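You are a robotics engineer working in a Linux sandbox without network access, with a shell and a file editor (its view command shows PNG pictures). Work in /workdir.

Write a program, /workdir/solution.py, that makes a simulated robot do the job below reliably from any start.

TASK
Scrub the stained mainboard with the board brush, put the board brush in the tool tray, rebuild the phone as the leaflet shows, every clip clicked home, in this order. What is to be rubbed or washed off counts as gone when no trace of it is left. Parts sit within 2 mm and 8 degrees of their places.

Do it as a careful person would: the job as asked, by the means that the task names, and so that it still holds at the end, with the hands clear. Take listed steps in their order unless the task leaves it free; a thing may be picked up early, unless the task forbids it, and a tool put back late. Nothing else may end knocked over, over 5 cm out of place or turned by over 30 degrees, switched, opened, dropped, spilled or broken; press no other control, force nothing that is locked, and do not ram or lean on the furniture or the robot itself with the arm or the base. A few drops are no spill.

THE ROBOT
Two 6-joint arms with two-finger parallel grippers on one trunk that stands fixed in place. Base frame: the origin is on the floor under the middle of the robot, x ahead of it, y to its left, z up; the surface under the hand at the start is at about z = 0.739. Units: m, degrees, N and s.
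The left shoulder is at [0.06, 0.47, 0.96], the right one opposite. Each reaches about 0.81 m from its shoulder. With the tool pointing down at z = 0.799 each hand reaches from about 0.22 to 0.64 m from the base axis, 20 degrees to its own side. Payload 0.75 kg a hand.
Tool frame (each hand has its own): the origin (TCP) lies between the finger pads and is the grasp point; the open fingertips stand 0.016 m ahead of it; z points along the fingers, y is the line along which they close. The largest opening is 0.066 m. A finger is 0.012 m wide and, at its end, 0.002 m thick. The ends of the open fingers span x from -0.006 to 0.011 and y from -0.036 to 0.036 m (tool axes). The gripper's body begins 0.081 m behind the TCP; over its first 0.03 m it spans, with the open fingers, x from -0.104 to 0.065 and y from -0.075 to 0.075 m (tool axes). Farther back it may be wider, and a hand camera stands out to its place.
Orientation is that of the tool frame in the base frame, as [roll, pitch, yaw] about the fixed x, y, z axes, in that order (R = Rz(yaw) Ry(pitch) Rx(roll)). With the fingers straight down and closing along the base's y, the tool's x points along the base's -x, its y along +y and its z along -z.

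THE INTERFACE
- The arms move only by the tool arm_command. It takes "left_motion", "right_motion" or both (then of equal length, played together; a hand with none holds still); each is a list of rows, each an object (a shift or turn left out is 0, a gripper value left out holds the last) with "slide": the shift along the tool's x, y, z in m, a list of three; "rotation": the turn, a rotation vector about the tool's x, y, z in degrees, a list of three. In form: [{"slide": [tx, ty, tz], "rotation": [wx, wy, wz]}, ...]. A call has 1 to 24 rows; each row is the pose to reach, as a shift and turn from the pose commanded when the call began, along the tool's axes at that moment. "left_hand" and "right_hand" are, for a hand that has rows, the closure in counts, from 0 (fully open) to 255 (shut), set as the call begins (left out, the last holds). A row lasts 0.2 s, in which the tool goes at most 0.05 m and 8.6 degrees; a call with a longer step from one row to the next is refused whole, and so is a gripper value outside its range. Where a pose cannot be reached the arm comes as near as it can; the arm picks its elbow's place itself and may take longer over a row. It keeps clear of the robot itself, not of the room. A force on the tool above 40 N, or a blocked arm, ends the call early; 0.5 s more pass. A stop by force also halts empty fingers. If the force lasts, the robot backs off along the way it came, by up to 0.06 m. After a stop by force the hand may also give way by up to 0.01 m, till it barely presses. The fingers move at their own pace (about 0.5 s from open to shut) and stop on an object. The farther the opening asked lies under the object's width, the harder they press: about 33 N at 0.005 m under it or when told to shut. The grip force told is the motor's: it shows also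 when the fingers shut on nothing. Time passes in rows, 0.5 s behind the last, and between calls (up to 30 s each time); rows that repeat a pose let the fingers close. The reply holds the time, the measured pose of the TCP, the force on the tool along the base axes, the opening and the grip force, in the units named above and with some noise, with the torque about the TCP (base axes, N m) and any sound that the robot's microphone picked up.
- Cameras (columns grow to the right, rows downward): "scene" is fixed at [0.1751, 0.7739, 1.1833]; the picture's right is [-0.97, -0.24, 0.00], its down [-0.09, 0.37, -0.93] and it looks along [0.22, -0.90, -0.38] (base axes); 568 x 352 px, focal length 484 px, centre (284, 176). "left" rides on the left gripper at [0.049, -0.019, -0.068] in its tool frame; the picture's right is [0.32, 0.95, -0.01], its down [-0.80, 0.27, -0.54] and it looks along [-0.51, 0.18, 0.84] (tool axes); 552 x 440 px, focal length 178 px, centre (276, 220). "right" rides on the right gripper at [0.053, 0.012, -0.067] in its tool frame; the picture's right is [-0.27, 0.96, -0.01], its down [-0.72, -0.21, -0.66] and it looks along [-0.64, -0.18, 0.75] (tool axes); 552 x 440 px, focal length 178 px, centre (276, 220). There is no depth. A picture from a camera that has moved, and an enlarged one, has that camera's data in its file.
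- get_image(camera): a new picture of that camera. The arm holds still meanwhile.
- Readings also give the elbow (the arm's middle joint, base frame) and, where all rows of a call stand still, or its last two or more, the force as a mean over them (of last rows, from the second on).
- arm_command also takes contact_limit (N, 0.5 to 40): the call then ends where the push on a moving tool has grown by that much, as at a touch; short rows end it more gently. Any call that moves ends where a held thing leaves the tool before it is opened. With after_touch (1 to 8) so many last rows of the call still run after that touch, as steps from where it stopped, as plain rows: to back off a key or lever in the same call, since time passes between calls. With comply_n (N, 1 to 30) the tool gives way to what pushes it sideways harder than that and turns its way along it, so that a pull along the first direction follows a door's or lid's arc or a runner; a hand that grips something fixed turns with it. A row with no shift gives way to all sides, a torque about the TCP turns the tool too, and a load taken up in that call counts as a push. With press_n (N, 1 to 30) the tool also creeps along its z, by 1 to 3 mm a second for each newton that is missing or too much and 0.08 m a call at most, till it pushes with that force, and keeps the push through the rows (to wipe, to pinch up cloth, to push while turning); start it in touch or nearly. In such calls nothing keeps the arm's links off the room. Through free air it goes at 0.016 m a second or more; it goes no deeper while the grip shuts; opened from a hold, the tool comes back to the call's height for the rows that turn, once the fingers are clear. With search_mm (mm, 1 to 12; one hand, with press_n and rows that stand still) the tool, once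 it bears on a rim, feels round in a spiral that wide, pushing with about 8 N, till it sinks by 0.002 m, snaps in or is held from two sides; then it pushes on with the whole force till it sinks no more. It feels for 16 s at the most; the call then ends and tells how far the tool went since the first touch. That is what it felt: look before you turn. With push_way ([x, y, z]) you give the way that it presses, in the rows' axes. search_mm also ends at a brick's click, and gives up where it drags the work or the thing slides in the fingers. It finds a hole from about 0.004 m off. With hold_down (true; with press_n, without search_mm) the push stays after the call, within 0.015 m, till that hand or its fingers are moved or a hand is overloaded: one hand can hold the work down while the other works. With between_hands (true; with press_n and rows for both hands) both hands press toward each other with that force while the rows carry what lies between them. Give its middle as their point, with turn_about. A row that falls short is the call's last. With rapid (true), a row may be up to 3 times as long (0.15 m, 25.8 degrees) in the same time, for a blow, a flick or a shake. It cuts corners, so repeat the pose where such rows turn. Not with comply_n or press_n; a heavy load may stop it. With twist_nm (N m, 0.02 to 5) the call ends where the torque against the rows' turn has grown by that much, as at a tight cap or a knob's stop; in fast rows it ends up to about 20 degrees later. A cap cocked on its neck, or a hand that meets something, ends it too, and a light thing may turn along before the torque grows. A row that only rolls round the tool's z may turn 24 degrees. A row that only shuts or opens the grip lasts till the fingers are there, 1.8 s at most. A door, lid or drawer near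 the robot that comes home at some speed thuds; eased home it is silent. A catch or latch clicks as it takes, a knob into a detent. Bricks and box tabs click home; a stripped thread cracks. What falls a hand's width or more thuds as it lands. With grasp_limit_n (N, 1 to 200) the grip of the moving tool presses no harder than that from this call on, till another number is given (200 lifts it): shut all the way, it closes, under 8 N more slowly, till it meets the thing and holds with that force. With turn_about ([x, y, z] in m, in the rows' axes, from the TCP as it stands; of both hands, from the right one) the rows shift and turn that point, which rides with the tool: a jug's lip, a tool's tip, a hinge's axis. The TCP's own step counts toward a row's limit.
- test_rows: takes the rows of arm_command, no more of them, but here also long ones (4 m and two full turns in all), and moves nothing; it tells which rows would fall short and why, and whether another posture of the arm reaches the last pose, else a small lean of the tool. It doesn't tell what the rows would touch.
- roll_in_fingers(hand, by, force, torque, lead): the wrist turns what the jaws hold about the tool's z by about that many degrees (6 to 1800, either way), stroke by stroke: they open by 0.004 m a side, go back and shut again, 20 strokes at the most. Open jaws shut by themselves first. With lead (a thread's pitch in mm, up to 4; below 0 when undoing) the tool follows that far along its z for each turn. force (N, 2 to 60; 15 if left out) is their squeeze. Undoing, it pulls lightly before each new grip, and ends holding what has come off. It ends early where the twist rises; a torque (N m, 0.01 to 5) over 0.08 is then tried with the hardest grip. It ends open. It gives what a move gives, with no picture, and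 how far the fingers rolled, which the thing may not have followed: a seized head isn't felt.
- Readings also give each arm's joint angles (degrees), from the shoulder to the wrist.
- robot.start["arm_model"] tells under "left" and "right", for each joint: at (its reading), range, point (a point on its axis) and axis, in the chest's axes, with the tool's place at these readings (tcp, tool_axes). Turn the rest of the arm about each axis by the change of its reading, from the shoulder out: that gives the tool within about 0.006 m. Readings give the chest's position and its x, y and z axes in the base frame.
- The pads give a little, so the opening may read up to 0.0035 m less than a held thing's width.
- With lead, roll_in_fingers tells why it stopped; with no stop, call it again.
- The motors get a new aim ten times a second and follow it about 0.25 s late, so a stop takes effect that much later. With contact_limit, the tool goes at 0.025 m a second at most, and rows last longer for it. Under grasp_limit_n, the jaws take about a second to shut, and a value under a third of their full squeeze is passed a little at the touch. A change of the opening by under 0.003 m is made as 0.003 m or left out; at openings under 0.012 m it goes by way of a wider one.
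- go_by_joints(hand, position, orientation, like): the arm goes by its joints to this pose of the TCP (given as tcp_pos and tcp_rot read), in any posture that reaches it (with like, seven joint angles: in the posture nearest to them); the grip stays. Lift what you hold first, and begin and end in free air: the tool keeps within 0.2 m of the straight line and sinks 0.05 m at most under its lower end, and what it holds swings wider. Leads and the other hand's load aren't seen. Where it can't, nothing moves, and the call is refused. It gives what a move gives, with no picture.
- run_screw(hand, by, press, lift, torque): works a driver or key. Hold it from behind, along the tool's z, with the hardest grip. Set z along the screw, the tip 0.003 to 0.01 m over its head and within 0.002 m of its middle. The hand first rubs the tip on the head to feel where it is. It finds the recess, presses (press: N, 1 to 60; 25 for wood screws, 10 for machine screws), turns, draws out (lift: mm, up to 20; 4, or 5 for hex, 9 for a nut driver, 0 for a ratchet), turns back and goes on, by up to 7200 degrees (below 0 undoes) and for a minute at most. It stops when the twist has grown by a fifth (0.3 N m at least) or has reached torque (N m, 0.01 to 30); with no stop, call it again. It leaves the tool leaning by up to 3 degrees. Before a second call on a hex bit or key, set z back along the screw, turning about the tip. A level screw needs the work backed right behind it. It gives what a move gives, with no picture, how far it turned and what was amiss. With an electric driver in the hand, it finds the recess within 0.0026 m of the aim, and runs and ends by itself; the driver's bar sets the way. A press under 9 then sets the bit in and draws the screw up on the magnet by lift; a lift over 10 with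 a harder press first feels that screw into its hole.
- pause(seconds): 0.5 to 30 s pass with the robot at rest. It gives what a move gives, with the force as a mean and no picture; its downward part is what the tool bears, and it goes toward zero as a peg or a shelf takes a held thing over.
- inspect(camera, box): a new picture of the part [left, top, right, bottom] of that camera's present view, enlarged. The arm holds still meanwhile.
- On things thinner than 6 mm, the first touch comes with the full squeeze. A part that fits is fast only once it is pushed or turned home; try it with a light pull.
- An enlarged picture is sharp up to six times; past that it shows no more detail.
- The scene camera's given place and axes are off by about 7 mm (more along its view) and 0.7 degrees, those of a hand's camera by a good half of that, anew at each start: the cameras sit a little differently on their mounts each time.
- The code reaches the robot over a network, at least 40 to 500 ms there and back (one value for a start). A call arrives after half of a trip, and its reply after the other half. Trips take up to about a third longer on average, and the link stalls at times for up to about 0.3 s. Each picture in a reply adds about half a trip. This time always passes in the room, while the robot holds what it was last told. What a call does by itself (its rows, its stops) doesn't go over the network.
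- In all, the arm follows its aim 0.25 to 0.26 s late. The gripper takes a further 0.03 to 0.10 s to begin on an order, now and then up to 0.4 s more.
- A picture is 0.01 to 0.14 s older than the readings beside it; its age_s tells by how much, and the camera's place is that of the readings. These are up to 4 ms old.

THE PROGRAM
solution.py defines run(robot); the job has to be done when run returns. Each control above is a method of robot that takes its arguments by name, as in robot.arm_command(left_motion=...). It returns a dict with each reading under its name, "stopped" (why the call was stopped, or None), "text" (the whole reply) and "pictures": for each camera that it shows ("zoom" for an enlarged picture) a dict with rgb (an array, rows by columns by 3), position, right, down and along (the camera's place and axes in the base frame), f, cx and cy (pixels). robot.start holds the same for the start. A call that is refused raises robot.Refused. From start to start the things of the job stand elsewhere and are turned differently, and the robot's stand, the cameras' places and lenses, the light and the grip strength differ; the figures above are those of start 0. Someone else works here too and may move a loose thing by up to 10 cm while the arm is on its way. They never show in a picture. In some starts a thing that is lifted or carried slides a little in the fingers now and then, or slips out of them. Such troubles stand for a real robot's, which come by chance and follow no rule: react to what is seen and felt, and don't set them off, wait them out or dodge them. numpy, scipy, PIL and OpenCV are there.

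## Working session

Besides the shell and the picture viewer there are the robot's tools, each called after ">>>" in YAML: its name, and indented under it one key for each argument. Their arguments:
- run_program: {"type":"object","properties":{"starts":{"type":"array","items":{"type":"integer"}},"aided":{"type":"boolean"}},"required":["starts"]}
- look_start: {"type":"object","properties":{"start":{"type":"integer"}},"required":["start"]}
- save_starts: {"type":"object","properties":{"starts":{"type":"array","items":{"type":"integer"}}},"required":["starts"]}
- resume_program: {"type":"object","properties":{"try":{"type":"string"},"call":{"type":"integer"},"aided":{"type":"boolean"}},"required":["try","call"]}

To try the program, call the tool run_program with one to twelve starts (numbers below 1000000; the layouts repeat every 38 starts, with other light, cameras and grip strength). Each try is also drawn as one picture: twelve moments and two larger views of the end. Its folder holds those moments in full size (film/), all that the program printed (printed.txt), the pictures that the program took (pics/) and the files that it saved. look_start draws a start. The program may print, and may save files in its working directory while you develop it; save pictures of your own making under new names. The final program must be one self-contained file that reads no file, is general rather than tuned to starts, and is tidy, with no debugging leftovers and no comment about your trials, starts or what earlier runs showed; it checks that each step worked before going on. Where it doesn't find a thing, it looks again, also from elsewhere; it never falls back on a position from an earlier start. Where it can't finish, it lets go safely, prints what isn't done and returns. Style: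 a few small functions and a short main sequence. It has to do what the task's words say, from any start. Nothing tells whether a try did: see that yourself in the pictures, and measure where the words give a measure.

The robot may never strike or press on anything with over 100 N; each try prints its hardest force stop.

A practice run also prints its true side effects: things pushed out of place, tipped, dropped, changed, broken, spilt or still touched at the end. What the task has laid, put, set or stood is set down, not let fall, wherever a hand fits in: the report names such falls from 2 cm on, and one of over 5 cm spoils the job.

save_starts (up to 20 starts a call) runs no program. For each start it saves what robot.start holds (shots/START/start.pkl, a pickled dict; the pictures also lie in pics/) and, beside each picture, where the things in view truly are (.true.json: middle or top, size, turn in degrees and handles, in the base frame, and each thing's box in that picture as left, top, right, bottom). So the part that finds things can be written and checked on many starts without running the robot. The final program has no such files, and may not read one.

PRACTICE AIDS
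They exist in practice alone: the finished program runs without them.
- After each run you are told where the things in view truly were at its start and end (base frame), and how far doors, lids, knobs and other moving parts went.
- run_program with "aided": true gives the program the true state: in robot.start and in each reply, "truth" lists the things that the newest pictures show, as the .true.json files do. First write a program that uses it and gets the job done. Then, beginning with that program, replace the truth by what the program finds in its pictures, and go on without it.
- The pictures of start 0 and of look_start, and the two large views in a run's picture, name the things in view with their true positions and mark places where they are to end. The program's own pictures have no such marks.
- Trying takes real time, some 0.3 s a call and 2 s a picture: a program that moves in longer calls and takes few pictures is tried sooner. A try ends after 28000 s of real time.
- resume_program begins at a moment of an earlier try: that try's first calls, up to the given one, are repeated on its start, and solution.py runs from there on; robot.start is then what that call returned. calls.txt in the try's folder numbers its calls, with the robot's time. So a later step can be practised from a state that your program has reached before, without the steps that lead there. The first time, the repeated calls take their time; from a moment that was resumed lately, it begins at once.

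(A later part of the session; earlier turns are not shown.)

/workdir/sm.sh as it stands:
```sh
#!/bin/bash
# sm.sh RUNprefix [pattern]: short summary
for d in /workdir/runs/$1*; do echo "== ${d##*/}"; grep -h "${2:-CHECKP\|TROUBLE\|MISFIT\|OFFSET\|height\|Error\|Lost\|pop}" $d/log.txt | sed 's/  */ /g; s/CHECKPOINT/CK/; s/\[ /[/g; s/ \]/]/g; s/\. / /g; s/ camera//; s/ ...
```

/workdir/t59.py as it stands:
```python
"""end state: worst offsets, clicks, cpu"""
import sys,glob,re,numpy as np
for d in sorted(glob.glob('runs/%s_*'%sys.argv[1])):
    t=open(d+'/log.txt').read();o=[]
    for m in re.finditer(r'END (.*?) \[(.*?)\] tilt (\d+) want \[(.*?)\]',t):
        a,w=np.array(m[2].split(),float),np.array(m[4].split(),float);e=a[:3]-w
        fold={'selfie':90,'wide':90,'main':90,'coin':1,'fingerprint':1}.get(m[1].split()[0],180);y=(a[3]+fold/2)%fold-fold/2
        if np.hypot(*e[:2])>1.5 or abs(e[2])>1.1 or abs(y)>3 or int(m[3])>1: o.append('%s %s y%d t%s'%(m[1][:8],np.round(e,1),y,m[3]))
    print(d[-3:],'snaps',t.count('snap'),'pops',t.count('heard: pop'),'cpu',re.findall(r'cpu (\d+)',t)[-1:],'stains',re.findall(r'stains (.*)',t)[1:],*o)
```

>>> run_program:
  starts: [487,488,490,491,493,474,480,478,484,468,486,471]
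  aided: true

```text
start 487: the program ran to its end; ended at 3633 s after 3037 calls; force stops 0; side effects: none; picture: runs/051_start487/film.png
truly, at the start (base frame, m): board brush middle [0.337, 0.165, 0.747], turned -85.0 degrees; stained mainboard middle [0.485, 0.361, 0.754], turned -85.0 degrees; tool tray top [0.396, -0.081, 0.743], turned -102.0 degrees; charging board middle [0.535, 0.293, 0.754], turned 110.0 degrees; flat battery middle [0.593, -0.147, 0.755], turned -107.0 degrees; main camera middle [0.369, 0.051, 0.743], turned 152.0 degrees; loudspeaker middle [0.469, 0.282, 0.755], turned -59.0 degrees; link ribbon middle [0.51, -0.146, 0.753], turned 87.0 degrees; board shield middle [0.535, -0.259, 0.753], turned -109.0 degrees; fingerprint sensor middle [0.48, 0.23, 0.753], turned -87.0 degrees; back cover middle [0.678, -0.213, 0.756], turned 91.0 degrees; camera bezel middle [0.607, -0.266, 0.753], turned 90.0 degrees; tool tray middle [0.396, -0.081, 0.75], turned -102.0 degrees; phone frame middle [0.551, 0.054, 0.764], turned -97.0 degrees; phone jig middle [0.551, 0.054, 0.753], turned -97.0 degrees; large parts tray middle [0.597, -0.209, 0.748], turned -93.0 degrees
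truly, at the end (base frame, m): board brush middle [0.392, -0.081, 0.751], turned -101.0 degrees; tool tray top [0.396, -0.081, 0.743], turned -102.0 degrees; main camera middle [0.581, 0.113, 0.766], turned 173.0 degrees; wide camera middle [0.579, 0.098, 0.766], turned -8.0 degrees; board shield middle [0.557, 0.095, 0.767], turned -96.0 degrees; fingerprint sensor middle [0.556, 0.089, 0.768], turned -61.0 degrees; back cover middle [0.551, 0.053, 0.768], turned -98.0 degrees; camera bezel middle [0.581, 0.106, 0.771], turned 85.0 degrees; small parts tray middle [0.538, 0.317, 0.747], turned -84.0 degrees; screen cloth middle [0.592, 0.56, 0.761], its own corners [[0.694, 0.579, 0.746], [0.653, 0.594, 0.741], [0.5, 0.619, 0.74], [0.617, 0.459, 0.746]], 24% lying open; grey barrel plug middle [0.636, -0.409, 0.744], turned 96.0 degrees; red banana plug middle [0.634, -0.429, 0.744], turned 96.0 degrees; yellow banana plug middle [0.636, -0.449, 0.744], turned 96.0 degrees; tool tray middle [0.396, -0.081, 0.75], turned -102.0 degrees; black banana plug middle [0.639, -0.469, 0.744], turned 96.0 degrees; large parts tray middle [0.598, -0.208, 0.748], turned -93.0 degrees

start 488: the program ran to its end; ended at 3355 s after 2722 calls; force stops 0; side effects: none; picture: runs/051_start488/film.png
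truly, at the start (base frame, m): board brush middle [0.304, 0.156, 0.74], turned -99.0 degrees; stained mainboard middle [0.412, 0.359, 0.747], turned -84.0 degrees; tool tray top [0.336, -0.119, 0.736], turned -90.0 degrees; coin motor middle [0.483, 0.238, 0.747], turned 96.0 degrees; charging board middle [0.458, 0.289, 0.748], turned 110.0 degrees; flat battery middle [0.511, -0.166, 0.748], turned 82.0 degrees; main camera middle [0.355, 0.411, 0.74], turned -151.0 degrees; loudspeaker middle [0.394, 0.281, 0.748], turned 121.0 degrees; link ribbon middle [0.432, -0.176, 0.746], turned -83.0 degrees; board shield middle [0.476, -0.271, 0.746], turned -92.0 degrees; fingerprint sensor middle [0.403, 0.228, 0.747], turned -84.0 degrees; back cover middle [0.587, -0.206, 0.75], turned -101.0 degrees; camera bezel middle [0.529, -0.265, 0.747], turned -94.0 degrees; tool tray middle [0.336, -0.119, 0.742], turned -90.0 degrees; phone frame middle [0.486, 0.047, 0.757], turned -135.0 degrees; phone jig middle [0.486, 0.047, 0.746], turned -135.0 degrees
truly, at the end (base frame, m): board brush middle [0.331, -0.115, 0.744], turned -88.0 degrees; tool tray top [0.336, -0.119, 0.736], turned -90.0 degrees; main camera middle [0.546, 0.077, 0.759], turned 45.0 degrees; wide camera middle [0.535, 0.066, 0.759], turned -44.0 degrees; board shield middle [0.515, 0.077, 0.76], turned -129.0 degrees; fingerprint sensor middle [0.511, 0.072, 0.762], turned -53.0 degrees; back cover middle [0.485, 0.047, 0.762], turned -134.0 degrees; camera bezel middle [0.54, 0.072, 0.764], turned 46.0 degrees; small parts tray middle [0.462, 0.314, 0.74], turned -84.0 degrees; screen cloth middle [0.532, 0.56, 0.754], its own corners [[0.633, 0.579, 0.739], [0.593, 0.594, 0.734], [0.44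, 0.618, 0.733], [0.557, 0.459, 0.74]], 24% lying open; grey barrel plug middle [0.58, -0.409, 0.738], turned 96.0 degrees; red banana plug middle [0.578, -0.429, 0.738], turned 96.0 degrees; yellow banana plug middle [0.58, -0.449, 0.738], turned 96.0 degrees; large parts tray middle [0.517, -0.217, 0.741], turned -83.0 degrees; black banana plug middle [0.583, -0.469, 0.738], turned 96.0 degrees; blue banana plug middle [0.585, -0.489, 0.738], turned 96.0 degrees

start 490: the program ran to its end; ended at 4005 s after 2766 calls; force stops 1, the hardest at 40 N; side effects: none; picture: runs/051_start490/film.png
truly, at the start (base frame, m): board brush middle [0.323, 0.041, 0.748], turned -101.0 degrees; stained mainboard middle [0.495, 0.187, 0.755], turned -97.0 degrees; tool tray top [0.258, -0.234, 0.744], turned -104.0 degrees; charging board middle [0.525, 0.105, 0.755], turned -123.0 degrees; flat battery middle [0.419, -0.315, 0.756], turned 68.0 degrees; main camera middle [0.573, -0.178, 0.744], turned 30.0 degrees; wide camera middle [0.497, 0.244, 0.747], turned 11.0 degrees; loudspeaker middle [0.462, 0.116, 0.756], turned -102.0 degrees; link ribbon middle [0.344, -0.293, 0.755], turned -106.0 degrees; board shield middle [0.342, -0.402, 0.755], turned 53.0 degrees; back cover middle [0.476, -0.384, 0.758], turned 72.0 degrees; camera bezel middle [0.405, -0.414, 0.755], turned 76.0 degrees; phone frame middle [0.449, -0.111, 0.765], turned -103.0 degrees; phone jig middle [0.449, -0.111, 0.754], turned -103.0 degrees; tool tray middle [0.258, -0.234, 0.75], turned -104.0 degrees; small parts tray middle [0.534, 0.133, 0.748], turned -97.0 degrees
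truly, at the end (base frame, m): board brush middle [0.262, -0.237, 0.752], turned 77.0 degrees; stained mainboard middle [0.456, -0.083, 0.765], turned -103.0 degrees; tool tray top [0.258, -0.234, 0.744], turned -104.0 degrees; charging board middle [0.421, -0.169, 0.765], turned -103.0 degrees; flat battery middle [0.45, -0.125, 0.766], turned -103.0 degrees; wide camera middle [0.482, -0.07, 0.767], turned -13.0 degrees; loudspeaker middle [0.453, -0.177, 0.766], turned -103.0 degrees; link ribbon middle [0.416, -0.131, 0.767], turned -103.0 degrees; board shield middle [0.459, -0.07, 0.768], turned -103.0 degrees; back cover middle [0.476, -0.384, 0.758], turned 72.0 degrees; camera bezel middle [0.405, -0.414, 0.755], turned 76.0 degrees; large parts tray middle [0.408, -0.365, 0.749], turned -106.0 degrees; tool tray middle [0.258, -0.234, 0.75], turned -104.0 degrees; grey barrel plug middle [0.419, -0.583, 0.745], turned 79.0 degrees; red banana plug middle [0.412, -0.602, 0.745], turned 79.0 degrees; yellow banana plug middle [0.408, -0.622, 0.745], turned 79.0 degrees

start 491: the program ran to its end; ended at 4362 s after 2572 calls; force stops 1, the hardest at 50 N; side effects: none; picture: runs/051_start491/film.png
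truly, at the start (base frame, m): board brush middle [0.285, -0.037, 0.74], turned -112.0 degrees; stained mainboard middle [0.471, 0.143, 0.746], turned -100.0 degrees; tool tray top [0.224, -0.307, 0.736], turned -99.0 degrees; charging board middle [0.497, 0.065, 0.747], turned 86.0 degrees; flat battery middle [0.386, -0.389, 0.747], turned -96.0 degrees; main camera middle [0.51, -0.146, 0.735], turned 139.0 degrees; loudspeaker middle [0.434, 0.07, 0.747], turned -116.0 degrees; link ribbon middle [0.305, -0.376, 0.746], turned 84.0 degrees; board shield middle [0.321, -0.494, 0.746], turned 62.0 degrees; fingerprint sensor middle [0.429, 0.016, 0.746], turned 88.0 degrees; back cover middle [0.457, -0.449, 0.749], turned 76.0 degrees; camera bezel middle [0.387, -0.5, 0.746], turned 77.0 degrees; phone frame middle [0.414, -0.168, 0.756], turned -88.0 degrees; phone jig middle [0.414, -0.168, 0.745], turned -88.0 degrees; small parts tray middle [0.507, 0.086, 0.739], turned -100.0 degrees; tool tray middle [0.224, -0.307, 0.742], turned -99.0 degrees
truly, at the end (base frame, m): stained mainboard middle [0.413, -0.138, 0.756], turned -88.0 degrees; earpiece middle [0.404, -0.101, 0.757], turned -88.0 degrees; charging board middle [0.402, -0.231, 0.757], turned -89.0 degrees; flat battery middle [0.419, -0.181, 0.757], turned -88.0 degrees; main camera middle [0.434, -0.104, 0.758], turned -178.0 degrees; wide camera middle [0.434, -0.119, 0.758], turned 2.0 degrees; loudspeaker middle [0.434, -0.23, 0.757], turned -88.0 degrees; board shield middle [0.412, -0.126, 0.759], turned -87.0 degrees; fingerprint sensor middle [0.413, -0.132, 0.761], turned 57.0 degrees; back cover middle [0.414, -0.168, 0.761], turned -88.0 degrees; camera bezel middle [0.434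, -0.111, 0.763], turned 89.0 degrees; large parts tray middle [0.385, -0.441, 0.74], turned -96.0 degrees; tool tray middle [0.224, -0.307, 0.742], turned -99.0 degrees; phone frame middle [0.414, -0.168, 0.756], turned -88.0 degrees; grey barrel plug middle [0.398, -0.621, 0.737], turned 38.0 degrees; phone jig middle [0.414, -0.168, 0.745], turned -88.0 degrees

start 493: the program ran to its end; ended at 4245 s after 2470 calls; force stops 0; side effects: phone frame is still touched; phone ribbon is still touched; picture: runs/051_start493/film.png
truly, at the start (base frame, m): board brush middle [0.313, 0.052, 0.754], turned -109.0 degrees; stained mainboard middle [0.484, 0.215, 0.76], turned -99.0 degrees; tool tray top [0.263, -0.209, 0.75], turned -101.0 degrees; earpiece middle [0.577, 0.066, 0.761], turned -76.0 degrees; charging board middle [0.514, 0.139, 0.761], turned 78.0 degrees; flat battery middle [0.436, -0.303, 0.76], turned -101.0 degrees; main camera middle [0.678, 0.192, 0.749], turned -180.0 degrees; wide camera middle [0.515, 0.247, 0.753], turned 176.0 degrees; loudspeaker middle [0.45, 0.141, 0.761], turned -109.0 degrees; link ribbon middle [0.355, -0.301, 0.759], turned 85.0 degrees; board shield middle [0.38, -0.409, 0.759], turned -130.0 degrees; fingerprint sensor middle [0.441, 0.09, 0.76], turned -99.0 degrees; back cover middle [0.509, -0.368, 0.762], turned 80.0 degrees; camera bezel middle [0.437, -0.415, 0.759], turned -72.0 degrees; phone frame middle [0.456, -0.1, 0.77], turned -126.0 degrees; phone jig middle [0.456, -0.1, 0.759], turned -126.0 degrees
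truly, at the end (base frame, m): board brush middle [0.268, -0.215, 0.758], turned -101.0 degrees; stained mainboard middle [0.473, -0.076, 0.77], turned -125.0 degrees; tool tray top [0.263, -0.209, 0.75], turned -101.0 degrees; earpiece middle [0.488, -0.041, 0.771], turned -125.0 degrees; charging board middle [0.408, -0.142, 0.771], turned -125.0 degrees; flat battery middle [0.451, -0.113, 0.771], turned -125.0 degrees; main camera middle [0.51, -0.061, 0.772], turned -125.0 degrees; wide camera middle [0.501, -0.073, 0.772], turned 144.0 degrees; selfie camera middle [0.5, -0.049, 0.771], turned -125.0 degrees; loudspeaker middle [0.435, -0.162, 0.771], turned -126.0 degrees; link ribbon middle [0.417, -0.105, 0.776], turned 54.0 degrees; board shield middle [0.38, -0.409, 0.759], turned -130.0 degrees; fingerprint sensor middle [0.437, 0.095, 0.76], turned -99.0 degrees; back cover middle [0.509, -0.368, 0.762], turned 80.0 degrees; phone frame middle [0.456, -0.1, 0.77], turned -125.0 degrees; phone jig middle [0.456, -0.1, 0.759], turned -126.0 degrees

start 474: the program ran to its end; ended at 4096 s after 3158 calls; force stops 0; side effects: none; picture: runs/051_start474/film.png
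truly, at the start (base frame, m): board brush middle [0.33, -0.04, 0.744], turned -66.0 degrees; stained mainboard middle [0.328, 0.178, 0.751], turned -56.0 degrees; tool tray top [0.422, -0.287, 0.74], turned -58.0 degrees; earpiece middle [0.495, 0.133, 0.751], turned -57.0 degrees; coin motor middle [0.466, 0.177, 0.751], turned 131.0 degrees; charging board middle [0.406, 0.138, 0.751], turned 124.0 degrees; flat battery middle [0.632, -0.259, 0.752], turned 113.0 degrees; wide camera middle [0.327, 0.102, 0.743], turned 174.0 degrees; selfie camera middle [0.443, 0.099, 0.751], turned -52.0 degrees; loudspeaker middle [0.354, 0.1, 0.751], turned -37.0 degrees; link ribbon middle [0.572, -0.315, 0.751], turned 130.0 degrees; board shield middle [0.665, -0.377, 0.751], turned 114.0 degrees; fingerprint sensor middle [0.38, 0.06, 0.75], turned 139.0 degrees; back cover middle [0.726, -0.254, 0.754], turned 116.0 degrees; camera bezel middle [0.709, -0.338, 0.751], turned 137.0 degrees; tool tray middle [0.422, -0.287, 0.745], turned -58.0 degrees
truly, at the end (base frame, m): board brush middle [0.427, -0.286, 0.748], turned -58.0 degrees; stained mainboard middle [0.534, -0.039, 0.761], turned -116.0 degrees; tool tray top [0.422, -0.287, 0.74], turned -58.0 degrees; earpiece middle [0.543, -0.001, 0.761], turned -116.0 degrees; coin motor middle [0.529, 0.005, 0.761], turned -148.0 degrees; charging board middle [0.481, -0.115, 0.761], turned -116.0 degrees; flat battery middle [0.632, -0.259, 0.752], turned 113.0 degrees; main camera middle [0.569, -0.018, 0.763], turned 154.0 degrees; wide camera middle [0.562, -0.032, 0.762], turned 155.0 degrees; loudspeaker middle [0.51, -0.13, 0.762], turned -116.0 degrees; link ribbon middle [0.572, -0.315, 0.751], turned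 130.0 degrees; board shield middle [0.665, -0.377, 0.751], turned 114.0 degrees; back cover middle [0.726, -0.254, 0.754], turned 116.0 degrees; camera bezel middle [0.709, -0.338, 0.751], turned 137.0 degrees; screen cloth middle [0.334, 0.405, 0.758], its own corners [[0.418, 0.465, 0.743], [0.375, 0.462, 0.738], [0.226, 0.418, 0.737], [0.401, 0.324, 0.743]], 24% lying open; small parts tray middle [0.394, 0.161, 0.744], turned -57.0 degrees

start 480: the program ran to its end; ended at 3051 s after 2334 calls; force stops 0; side effects: none; picture: runs/051_start480/film.png
truly, at the start (base frame, m): board brush middle [0.26, 0.066, 0.743], turned -80.0 degrees; stained mainboard middle [0.385, 0.223, 0.75], turned -79.0 degrees; tool tray top [0.313, -0.239, 0.74], turned -83.0 degrees; earpiece middle [0.526, 0.122, 0.75], turned 121.0 degrees; coin motor middle [0.462, 0.105, 0.75], turned 106.0 degrees; charging board middle [0.441, 0.156, 0.751], turned -109.0 degrees; flat battery middle [0.504, -0.264, 0.751], turned -65.0 degrees; main camera middle [0.453, 0.344, 0.739], turned 76.0 degrees; wide camera middle [0.34, 0.018, 0.739], turned -164.0 degrees; loudspeaker middle [0.38, 0.147, 0.751], turned 104.0 degrees; link ribbon middle [0.424, -0.271, 0.749], turned 95.0 degrees; board shield middle [0.467, -0.386, 0.749], turned -76.0 degrees; fingerprint sensor middle [0.39, 0.089, 0.749], turned 108.0 degrees; back cover middle [0.591, -0.312, 0.753], turned -90.0 degrees; camera bezel middle [0.527, -0.377, 0.75], turned -79.0 degrees; small parts tray middle [0.439, 0.183, 0.743], turned -79.0 degrees
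truly, at the end (base frame, m): board brush middle [0.319, -0.243, 0.748], turned -83.0 degrees; stained mainboard middle [0.465, -0.044, 0.76], turned -87.0 degrees; tool tray top [0.313, -0.239, 0.74], turned -83.0 degrees; earpiece middle [0.455, -0.007, 0.76], turned 93.0 degrees; coin motor middle [0.439, -0.007, 0.76], turned -24.0 degrees; charging board middle [0.455, -0.137, 0.761], turned -88.0 degrees; flat battery middle [0.472, -0.086, 0.761], turned -87.0 degrees; main camera middle [0.485, -0.008, 0.762], turned -177.0 degrees; wide camera middle [0.486, -0.024, 0.762], turned -177.0 degrees; selfie camera middle [0.469, -0.006, 0.761], turned 4.0 degrees; loudspeaker middle [0.488, -0.134, 0.761], turned 93.0 degrees; link ribbon middle [0.44, -0.1, 0.763], turned 93.0 degrees; board shield middle [0.464, -0.031, 0.763], turned -87.0 degrees; fingerprint sensor middle [0.465, -0.037, 0.765], turned 135.0 degrees; back cover middle [0.466, -0.073, 0.765], turned -87.0 degrees; camera bezel middle [0.485, -0.016, 0.767], turned 91.0 degrees

start 478: the program ran to its end; ended at 4136 s after 3169 calls; force stops 0; side effects: none; picture: runs/051_start478/film.png
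truly, at the start (base frame, m): board brush middle [0.361, 0.02, 0.742], turned -105.0 degrees; stained mainboard middle [0.488, 0.198, 0.749], turned -96.0 degrees; tool tray top [0.299, -0.272, 0.738], turned -100.0 degrees; earpiece middle [0.587, 0.055, 0.749], turned -75.0 degrees; coin motor middle [0.594, 0.109, 0.749], turned 82.0 degrees; charging board middle [0.516, 0.122, 0.749], turned 73.0 degrees; flat battery middle [0.465, -0.336, 0.75], turned 70.0 degrees; wide camera middle [0.607, -0.155, 0.737], turned -98.0 degrees; selfie camera middle [0.529, 0.063, 0.749], turned 102.0 degrees; loudspeaker middle [0.457, 0.13, 0.749], turned -84.0 degrees; link ribbon middle [0.388, -0.319, 0.749], turned -106.0 degrees; board shield middle [0.391, -0.425, 0.748], turned 86.0 degrees; fingerprint sensor middle [0.449, 0.073, 0.748], turned -75.0 degrees; back cover middle [0.515, -0.413, 0.752], turned -116.0 degrees; camera bezel middle [0.446, -0.44, 0.749], turned -111.0 degrees; tool tray middle [0.299, -0.272, 0.744], turned -100.0 degrees
truly, at the end (base frame, m): board brush middle [0.304, -0.277, 0.746], turned -100.0 degrees; tool tray top [0.299, -0.272, 0.738], turned -100.0 degrees; main camera middle [0.462, -0.044, 0.761], turned 27.0 degrees; wide camera middle [0.469, -0.058, 0.76], turned -63.0 degrees; board shield middle [0.451, -0.073, 0.761], turned -65.0 degrees; fingerprint sensor middle [0.319, -0.103, 0.74], turned 24.0 degrees; back cover middle [0.47, -0.111, 0.764], turned -64.0 degrees; camera bezel middle [0.446, -0.44, 0.749], turned -111.0 degrees; phone frame middle [0.47, -0.111, 0.759], turned -64.0 degrees; phone jig middle [0.47, -0.111, 0.747], turned -64.0 degrees; small parts tray middle [0.528, 0.144, 0.742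], turned -97.0 degrees; tool tray middle [0.299, -0.272, 0.744], turned -100.0 degrees; large parts tray middle [0.451, -0.39, 0.743], turned -106.0 degrees; phone leaflet middle [0.772, -0.129, 0.867], turned -94.0 degrees; screen cloth middle [0.638, 0.375, 0.755], its own corners [[0.741, 0.37, 0.741], [0.705, 0.395, 0.736], [0.56, 0.453, 0.735], [0.639, 0.269, 0.742]], 24% lying open

start 484: the program ran to its end; ended at 4383 s after 2431 calls; force stops 0; side effects: none; picture: runs/051_start484/film.png
truly, at the start (base frame, m): board brush middle [0.338, 0.07, 0.75], turned -124.0 degrees; stained mainboard middle [0.472, 0.272, 0.757], turned -90.0 degrees; tool tray top [0.328, -0.197, 0.747], turned -86.0 degrees; charging board middle [0.515, 0.2, 0.758], turned 76.0 degrees; flat battery middle [0.525, -0.239, 0.757], turned 90.0 degrees; main camera middle [0.599, 0.112, 0.753], turned 26.0 degrees; wide camera middle [0.346, 0.244, 0.746], turned 122.0 degrees; loudspeaker middle [0.447, 0.195, 0.758], turned -117.0 degrees; link ribbon middle [0.444, -0.247, 0.756], turned 93.0 degrees; board shield middle [0.481, -0.362, 0.756], turned -66.0 degrees; fingerprint sensor middle [0.45, 0.143, 0.757], turned -90.0 degrees; back cover middle [0.606, -0.297, 0.759], turned 85.0 degrees; camera bezel middle [0.545, -0.352, 0.756], turned 87.0 degrees; tool tray middle [0.328, -0.197, 0.753], turned -86.0 degrees; small parts tray middle [0.517, 0.223, 0.75], turned -90.0 degrees; phone frame middle [0.508, -0.037, 0.767], turned -108.0 degrees
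truly, at the end (base frame, m): board brush middle [0.333, -0.201, 0.755], turned -86.0 degrees; stained mainboard middle [0.472, 0.273, 0.757], turned -89.0 degrees; tool tray top [0.328, -0.197, 0.747], turned -86.0 degrees; charging board middle [0.516, 0.2, 0.758], turned 76.0 degrees; flat battery middle [0.525, -0.239, 0.757], turned 90.0 degrees; main camera middle [0.396, -0.126, 0.746], turned -149.0 degrees; loudspeaker middle [0.449, 0.196, 0.758], turned -117.0 degrees; link ribbon middle [0.444, -0.247, 0.756], turned 93.0 degrees; board shield middle [0.481, -0.362, 0.756], turned -66.0 degrees; back cover middle [0.606, -0.297, 0.759], turned 85.0 degrees; camera bezel middle [0.545, -0.352, 0.756], turned 87.0 degrees; phone jig middle [0.508, -0.037, 0.756], turned -108.0 degrees; tool tray middle [0.328, -0.197, 0.753], turned -86.0 degrees; phone frame middle [0.359, 0.05, 0.747], turned 77.0 degrees; large parts tray middle [0.534, -0.298, 0.751], turned -87.0 degrees; grey barrel plug middle [0.548, -0.509, 0.747], turned 90.0 degrees

start 468: the program ran to its end; ended at 4111 s after 3250 calls; force stops 0; side effects: none; picture: runs/051_start468/film.png
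truly, at the start (base frame, m): board brush middle [0.428, 0.074, 0.748], turned -98.0 degrees; stained mainboard middle [0.563, 0.269, 0.755], turned -90.0 degrees; tool tray top [0.398, -0.201, 0.745], turned -103.0 degrees; charging board middle [0.601, 0.194, 0.756], turned -78.0 degrees; flat battery middle [0.576, -0.243, 0.756], turned -100.0 degrees; main camera middle [0.439, 0.21, 0.744], turned -66.0 degrees; wide camera middle [0.516, 0.3, 0.748], turned 92.0 degrees; loudspeaker middle [0.535, 0.197, 0.756], turned -100.0 degrees; link ribbon middle [0.493, -0.239, 0.754], turned 90.0 degrees; board shield middle [0.526, -0.359, 0.754], turned -101.0 degrees; back cover middle [0.662, -0.301, 0.757], turned -102.0 degrees; camera bezel middle [0.589, -0.356, 0.754], turned 60.0 degrees; tool tray middle [0.398, -0.201, 0.751], turned -103.0 degrees; phone frame middle [0.57, -0.039, 0.765], turned -83.0 degrees; phone jig middle [0.57, -0.039, 0.754], turned -83.0 degrees; small parts tray middle [0.608, 0.22, 0.748], turned -90.0 degrees
truly, at the end (base frame, m): board brush middle [0.411, -0.2, 0.753], turned -104.0 degrees; stained mainboard middle [0.567, -0.011, 0.765], turned -83.0 degrees; tool tray top [0.398, -0.201, 0.745], turned -103.0 degrees; earpiece middle [0.554, 0.026, 0.765], turned -83.0 degrees; coin motor middle [0.539, 0.024, 0.765], turned 19.0 degrees; charging board middle [0.565, -0.104, 0.766], turned -84.0 degrees; flat battery middle [0.577, -0.053, 0.766], turned -83.0 degrees; main camera middle [0.584, 0.026, 0.767], turned 9.0 degrees; wide camera middle [0.586, 0.011, 0.767], turned -82.0 degrees; selfie camera middle [0.569, 0.028, 0.766], turned -173.0 degrees; loudspeaker middle [0.597, -0.099, 0.766], turned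 95.0 degrees; link ribbon middle [0.546, -0.069, 0.768], turned 97.0 degrees; board shield middle [0.565, 0.002, 0.768], turned -83.0 degrees; fingerprint sensor middle [0.566, -0.004, 0.77], turned -102.0 degrees; back cover middle [0.496, -0.024, 0.754], turned -83.0 degrees; camera bezel middle [0.589, -0.356, 0.754], turned 60.0 degrees

start 486: the program ran to its end; ended at 4014 s after 2928 calls; force stops 0; side effects: phone bezel is still touched; picture: runs/051_start486/film.png
truly, at the start (base frame, m): board brush middle [0.32, 0.124, 0.75], turned -86.0 degrees; stained mainboard middle [0.407, 0.344, 0.757], turned -74.0 degrees; tool tray top [0.38, -0.159, 0.746], turned -81.0 degrees; earpiece middle [0.553, 0.251, 0.757], turned -74.0 degrees; coin motor middle [0.495, 0.234, 0.757], turned 106.0 degrees; charging board middle [0.466, 0.277, 0.757], turned 95.0 degrees; flat battery middle [0.574, -0.146, 0.757], turned 100.0 degrees; main camera middle [0.475, 0.421, 0.75], turned -64.0 degrees; wide camera middle [0.433, -0.022, 0.746], turned -77.0 degrees; loudspeaker middle [0.404, 0.27, 0.758], turned -76.0 degrees; link ribbon middle [0.492, -0.165, 0.756], turned 104.0 degrees; board shield middle [0.547, -0.268, 0.755], turned -61.0 degrees; fingerprint sensor middle [0.421, 0.21, 0.756], turned -89.0 degrees; back cover middle [0.665, -0.178, 0.759], turned 100.0 degrees; camera bezel middle [0.616, -0.255, 0.756], turned 108.0 degrees; small parts tray middle [0.464, 0.308, 0.75], turned -74.0 degrees
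truly, at the end (base frame, m): board brush middle [0.382, -0.158, 0.754], turned -81.0 degrees; tool tray top [0.38, -0.159, 0.746], turned -81.0 degrees; main camera middle [0.529, 0.118, 0.769], turned -86.0 degrees; wide camera middle [0.53, 0.102, 0.769], turned 5.0 degrees; board shield middle [0.509, 0.095, 0.77], turned -82.0 degrees; fingerprint sensor middle [0.509, 0.089, 0.771], turned -72.0 degrees; back cover middle [0.513, 0.053, 0.771], turned -85.0 degrees; camera bezel middle [0.53, 0.111, 0.775], turned 96.0 degrees; phone frame middle [0.513, 0.053, 0.767], turned -85.0 degrees; phone jig middle [0.512, 0.053, 0.756], turned -85.0 degrees; small parts tray middle [0.465, 0.308, 0.75], turned -74.0 degrees; phone leaflet middle [0.787, 0.111, 0.875], turned -80.0 degrees; tool tray middle [0.38, -0.159, 0.752], turned -81.0 degrees; large parts tray middle [0.593, -0.199, 0.75], turned -76.0 degrees; grey barrel plug middle [0.665, -0.397, 0.747], turned 103.0 degrees; red banana plug middle [0.666, -0.417, 0.747], turned 103.0 degrees

start 471: the program ran to its end; ended at 3513 s after 2224 calls; force stops 0; side effects: none; picture: runs/051_start471/film.png
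truly, at the start (base frame, m): board brush middle [0.303, 0.051, 0.754], turned -82.0 degrees; stained mainboard middle [0.39, 0.27, 0.761], turned -74.0 degrees; tool tray top [0.358, -0.179, 0.75], turned -80.0 degrees; charging board middle [0.45, 0.206, 0.761], turned 111.0 degrees; flat battery middle [0.549, -0.231, 0.763], turned -67.0 degrees; main camera middle [0.488, 0.244, 0.754], turned 155.0 degrees; wide camera middle [0.569, 0.381, 0.749], turned -163.0 degrees; loudspeaker middle [0.388, 0.189, 0.762], turned -73.0 degrees; link ribbon middle [0.473, -0.251, 0.761], turned 102.0 degrees; board shield middle [0.527, -0.346, 0.761], turned 99.0 degrees; fingerprint sensor middle [0.401, 0.135, 0.76], turned -69.0 degrees; back cover middle [0.639, -0.275, 0.765], turned -90.0 degrees; camera bezel middle [0.591, -0.337, 0.761], turned -82.0 degrees; tool tray middle [0.358, -0.179, 0.756], turned -80.0 degrees; phone frame middle [0.496, -0.02, 0.771], turned -116.0 degrees; phone jig middle [0.496, -0.02, 0.76], turned -116.0 degrees
truly, at the end (base frame, m): board brush middle [0.362, -0.181, 0.758], turned -81.0 degrees; stained mainboard middle [0.51, 0.006, 0.771], turned -117.0 degrees; tool tray top [0.358, -0.179, 0.75], turned -80.0 degrees; earpiece middle [0.519, 0.043, 0.771], turned 63.0 degrees; coin motor middle [0.505, 0.05, 0.771], turned 85.0 degrees; flat battery middle [0.495, -0.035, 0.772], turned -117.0 degrees; main camera middle [0.545, 0.027, 0.773], turned 63.0 degrees; wide camera middle [0.538, 0.013, 0.773], turned -116.0 degrees; selfie camera middle [0.532, 0.037, 0.772], turned -116.0 degrees; link ribbon middle [0.46, -0.031, 0.773], turned 63.0 degrees; board shield middle [0.515, 0.017, 0.774], turned -115.0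 degrees; fingerprint sensor middle [0.513, 0.012, 0.775], turned -49.0 degrees; back cover middle [0.496, -0.02, 0.775], turned -116.0 degrees; camera bezel middle [0.541, 0.02, 0.778], turned -116.0 degrees; screen cloth middle [0.468, 0.484, 0.768], its own corners [[0.565, 0.517, 0.753], [0.523, 0.526, 0.748], [0.368, 0.528, 0.747], [0.507, 0.387, 0.753]], 24% lying open; small parts tray middle [0.447, 0.235, 0.754], turned -74.0 degrees
```

```bash
cd /workdir && cat /tmp/mc/out.txt | tail -40; ps aux | grep python | head; W=100 ./sm.sh 051 "TROUBLE\|FAILED\|TIME"
```

```text
layout 11 done
layout 8 done
layout 6 done
layout 2 done
layout 36 done
33 flat battery cost 1016 [ 610. -183.  -67.] [548.  32. -72.]
33 flat battery cost 1015 [ 609. -153.  -82.] [547.  63. -62.]
33 flat battery cost 1019 [ 623. -165.  -82.] [561.  51. -90.]
layout 33 done
30 flat battery cost 1014 [ 581. -162.  -63.] [516.  36. -88.]
layout 30 done
22 earpiece cost 1011 [608.  46. -80.] [ 487. -117.  -49.]
22 earpiece cost 1011 [606.  45. -83.] [ 485. -117.  -84.]
layout 22 done
layout 15 done
12 earpiece cost 1014 [687. 122. 101.] [579. -56. -64.]
12 link ribbon cost inf [ 501. -256.  -69.] [579. -56. -64.]
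12 main camera cost inf [444. 187. -78.] [574. -63. -89.]
12 camera bezel cost 29 [ 591. -380. -142.] [574. -63. -89.]
layout 12 done
layout 9 done
layout 7 done
5 stained mainboard cost 1012 [ 563.  257. -111.] [547. -65. -63.]
5 stained mainboard cost 1013 [564. 252.  73.] [548. -70. -62.]
5 stained mainboard cost 1011 [532. 270.  69.] [516. -51. -44.]
layout 5 done
layout 4 done
layout 3 done
layout 1 done
layout 29 done
layout 26 done
layout 21 done
layout 20 done
layout 10 done
0 stained mainboard cost 1014 [ 522.  215. -123.] [495. -89. -16.]
0 stained mainboard cost 1013 [512. 212.  79.] [485. -92. -31.]
layout 0 done
layout 17 done
layout 13 done
layout 28 done
agent    14003  0.0  0.0   4320  2660 ?        S    16:53   0:00 grep python
== 051_start468
[1549 2019s] TROUBLE stopped in row 15 (left hand): the held thing left the tool; the commanded pose
[1613 2092s] TROUBLE stopped in row 3 (left hand): the held thing left the tool; the commanded pose 
[1917 2444s] TROUBLE stopped in row 3 (left hand): the held thing left the tool; the commanded pose 
[2573 3228s] TROUBLE stopped in row 24 (right hand): the held thing left the tool; the commanded pos
[2985 3783s] TROUBLE stopped in row 4 (right hand): the held thing left the tool; the commanded pose
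[3048 3860s] TROUBLE the back cover left the tool
[3094 3918s] TROUBLE the back cover left the tool
[3139 3977s] TROUBLE the fingers missed the back cover
[3186 4034s] TROUBLE the back cover left the tool
[3232 4088s] TROUBLE the back cover left the tool
 if time.time() - c.t0 > getattr(c, 'cap', 5700): raise KeyError('TIME CAP')
KeyError: 'TIME CAP'
== 051_start471
== 051_start474
[748 977s] TROUBLE the wide is not where it was
[781 1024s] TROUBLE the wide is not where it was
[814 1072s] TROUBLE the wide is not where it was
[1042 1362s] TROUBLE the fingers do not get over the main
[1107 1432s] TROUBLE the fingers do not get over the main
[1172 1504s] TROUBLE the fingers do not get over the main
[1238 1580s] TROUBLE the fingers do not get over the main
[1333 1676s] TROUBLE the fingers do not get round the main
[1398 1749s] TROUBLE the fingers do not get over the main
[2393 2964s] TROUBLE the flat battery is not where it was
[2800 3536s] TROUBLE the flat battery is not where it was
[2925 3747s] TROUBLE the flat battery is not where it was
 if time.time() - c.t0 > getattr(c, 'cap', 5700): raise KeyError('TIME CAP')
KeyError: 'TIME CAP'
== 051_start478
[1187 1503s] TROUBLE stopped in row 5 (left hand): the held thing left the tool; the commanded pose 
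[1909 2384s] TROUBLE stopped in row 6 (left hand): the held thing left the tool; the commanded pose 
[1995 2476s] TROUBLE stopped in row 4 (left hand): the held thing left the tool; the commanded pose 
[2565 3305s] TROUBLE the fingers missed the fingerprint sensor
[3052 3992s] FAILED fingerprint sensor the fingerprint sensor is nowhere to be seen
 if time.time() - c.t0 > getattr(c, 'cap', 5700): raise KeyError('TIME CAP')
KeyError: 'TIME CAP'
== 051_start480
[1246 1681s] TROUBLE the loudspeaker is not where it was
== 051_start484
[226 351s] TROUBLE stopped in row 5 (left hand): the held thing left the tool; the commanded pose is
[793 1450s] TROUBLE the fingers do not get round the earpiece
[1144 2066s] TROUBLE the wide has swung round in the fingers
[1195 2156s] TROUBLE the wide has swung round in the fingers
[1199 2169s] TROUBLE stopped in row 6 (left hand): the held thing left the tool; the commanded pose 
[1250 2255s] TROUBLE stopped in row 4 (left hand): the held thing left the tool; the commanded pose 
[1300 2339s] TROUBLE the fingers missed the wide
[1347 2423s] TROUBLE stopped in row 6 (left hand): the held thing left the tool; the commanded pose 
[1395 2506s] TROUBLE the fingers missed the wide
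[1453 2597s] TROUBLE the fingers missed the wide
[1495 2666s] TROUBLE the wide is not where it was
[1534 2737s] TROUBLE the fingers missed the wide
[1586 2832s] TROUBLE stopped in row 11 (left hand): the held thing left the tool; the commanded pose
[1644 2920s] TROUBLE the fingers do not get round the wide
[1688 2992s] TROUBLE the wide is not where it was
[1729 3064s] TROUBLE the wide is not where it was
[1770 3139s] TROUBLE the wide is not where it was
[1824 3234s] TROUBLE the fingers missed the wide
[1867 3313s] TROUBLE the wide is not where it was
[1915 3399s] TROUBLE the fingers missed the wide
[1959 3477s] TROUBLE the wide is not where it was
[2022 3584s] TROUBLE the fingers missed the wide
[2022 3584s] FAILED wide the fingers missed the wide camera
[2168 3925s] TROUBLE stopped in row 5 (left hand): the held thing left the tool; the commanded pose 
[2246 4049s] TROUBLE the phone frame is not where it was
[2327 4187s] TROUBLE the phone frame is not where it was
[2398 4311s] TROUBLE the phone frame is not where it was
 if time.time() - c.t0 > getattr(c, 'cap', 5700): raise KeyError('TIME CAP')
KeyError: 'TIME CAP'
== 051_start486
[2173 3023s] TROUBLE stopped in row 3 (right hand): the held thing left the tool; the commanded pose
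[2264 3147s] TROUBLE stopped in row 4 (left hand): the held thing left the tool; the commanded pose 
[2306 3203s] TROUBLE stopped in row 3 (left hand): the held thing left the tool; the commanded pose 
 if time.time() - c.t0 > getattr(c, 'cap', 5700): raise KeyError('TIME CAP')
KeyError: 'TIME CAP'
== 051_start487
[2321 2841s] TROUBLE the back cover is not where it was
[2408 2933s] TROUBLE the back cover does not come away freely
[2515 3041s] TROUBLE the back cover is not where it was
[2864 3442s] TROUBLE the bezel left the tool
== 051_start488
[380 525s] TROUBLE the fingers missed the board brush
[1087 1471s] TROUBLE the fingers do not get round the main
== 051_start490
[441 779s] TROUBLE the stain does not come off the mainboard
[779 1349s] TROUBLE stopped in row 4 (left hand): the held thing left the tool; the commanded pose i
[984 1629s] TROUBLE the coin motor is not where it was
[1472 2285s] TROUBLE stopped in row 3 (right hand): the force on the tool passed its limit at 40 N (
 if time.time() - c.t0 > getattr(c, 'cap', 5700): raise KeyError('TIME CAP')
KeyError: 'TIME CAP'
== 051_start491
[511 900s] TROUBLE stopped in row 2 (right hand): the force on the tool passed its limit at 50 N (th
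[820 1476s] TROUBLE stopped in row 4 (right hand): the held thing left the tool; the commanded pose 
[1728 2958s] TROUBLE stopped in row 8 (right hand): the held thing left the tool; the commanded pose
== 051_start493
[863 1552s] TROUBLE the fingers missed the earpiece
[929 1688s] TROUBLE the fingers missed the earpiece
[985 1773s] TROUBLE the fingers missed the earpiece
[1051 1868s] TROUBLE the fingers missed the earpiece
[1116 1966s] TROUBLE the fingers missed the earpiece
[1148 2020s] TROUBLE the earpiece is not where it was
[1181 2079s] TROUBLE the earpiece is not where it was
[1589 2821s] TROUBLE the main is not where it was
 if time.time() - c.t0 > getattr(c, 'cap', 5700): raise KeyError('TIME CAP')
KeyError: 'TIME CAP'
```

```bash
cd /workdir && timeout 100 python3 t59.py 051
```

```text
468 snaps 7 pops 0 cpu ['482'] stains ['[0, 0]']
471 snaps 9 pops 0 cpu ['252'] stains ['[0, 0]'] charging [ 0.6 -1.5 -0.4] y-2 t0
474 snaps 6 pops 0 cpu ['276'] stains ['[0, 0]']
478 snaps 6 pops 0 cpu ['694'] stains ['[0, 0]']
480 snaps 9 pops 0 cpu ['371'] stains ['[0, 0]']
484 snaps 4 pops 0 cpu ['445'] stains ['[0, 0]']
486 snaps 8 pops 0 cpu ['526'] stains ['[0, 0]']
487 snaps 9 pops 0 cpu ['294'] stains ['[0, 0]'] camera b [-0.7  1.4 -0.4] y2 t0
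488 snaps 9 pops 0 cpu ['420'] stains ['[0, 0]'] coin mot [-0.6  1.8 -0.4] y0 t0 board sh [-0.1  0.7 -1.2] y5 t0
490 snaps 8 pops 0 cpu ['352'] stains ['[1580, 1617]', '[1514, 1541]', '[1337, 1336]', '[1378, 1344]', '[1351, 1357]', '[1340, 1335]', '[77, 56]', '[0, 0]']
491 snaps 9 pops 0 cpu ['367'] stains ['[0, 0]'] board sh [ 0.3 -0.5 -1.2] y1 t0
493 snaps 4 pops 0 cpu ['551'] stains ['[0, 0]']
```

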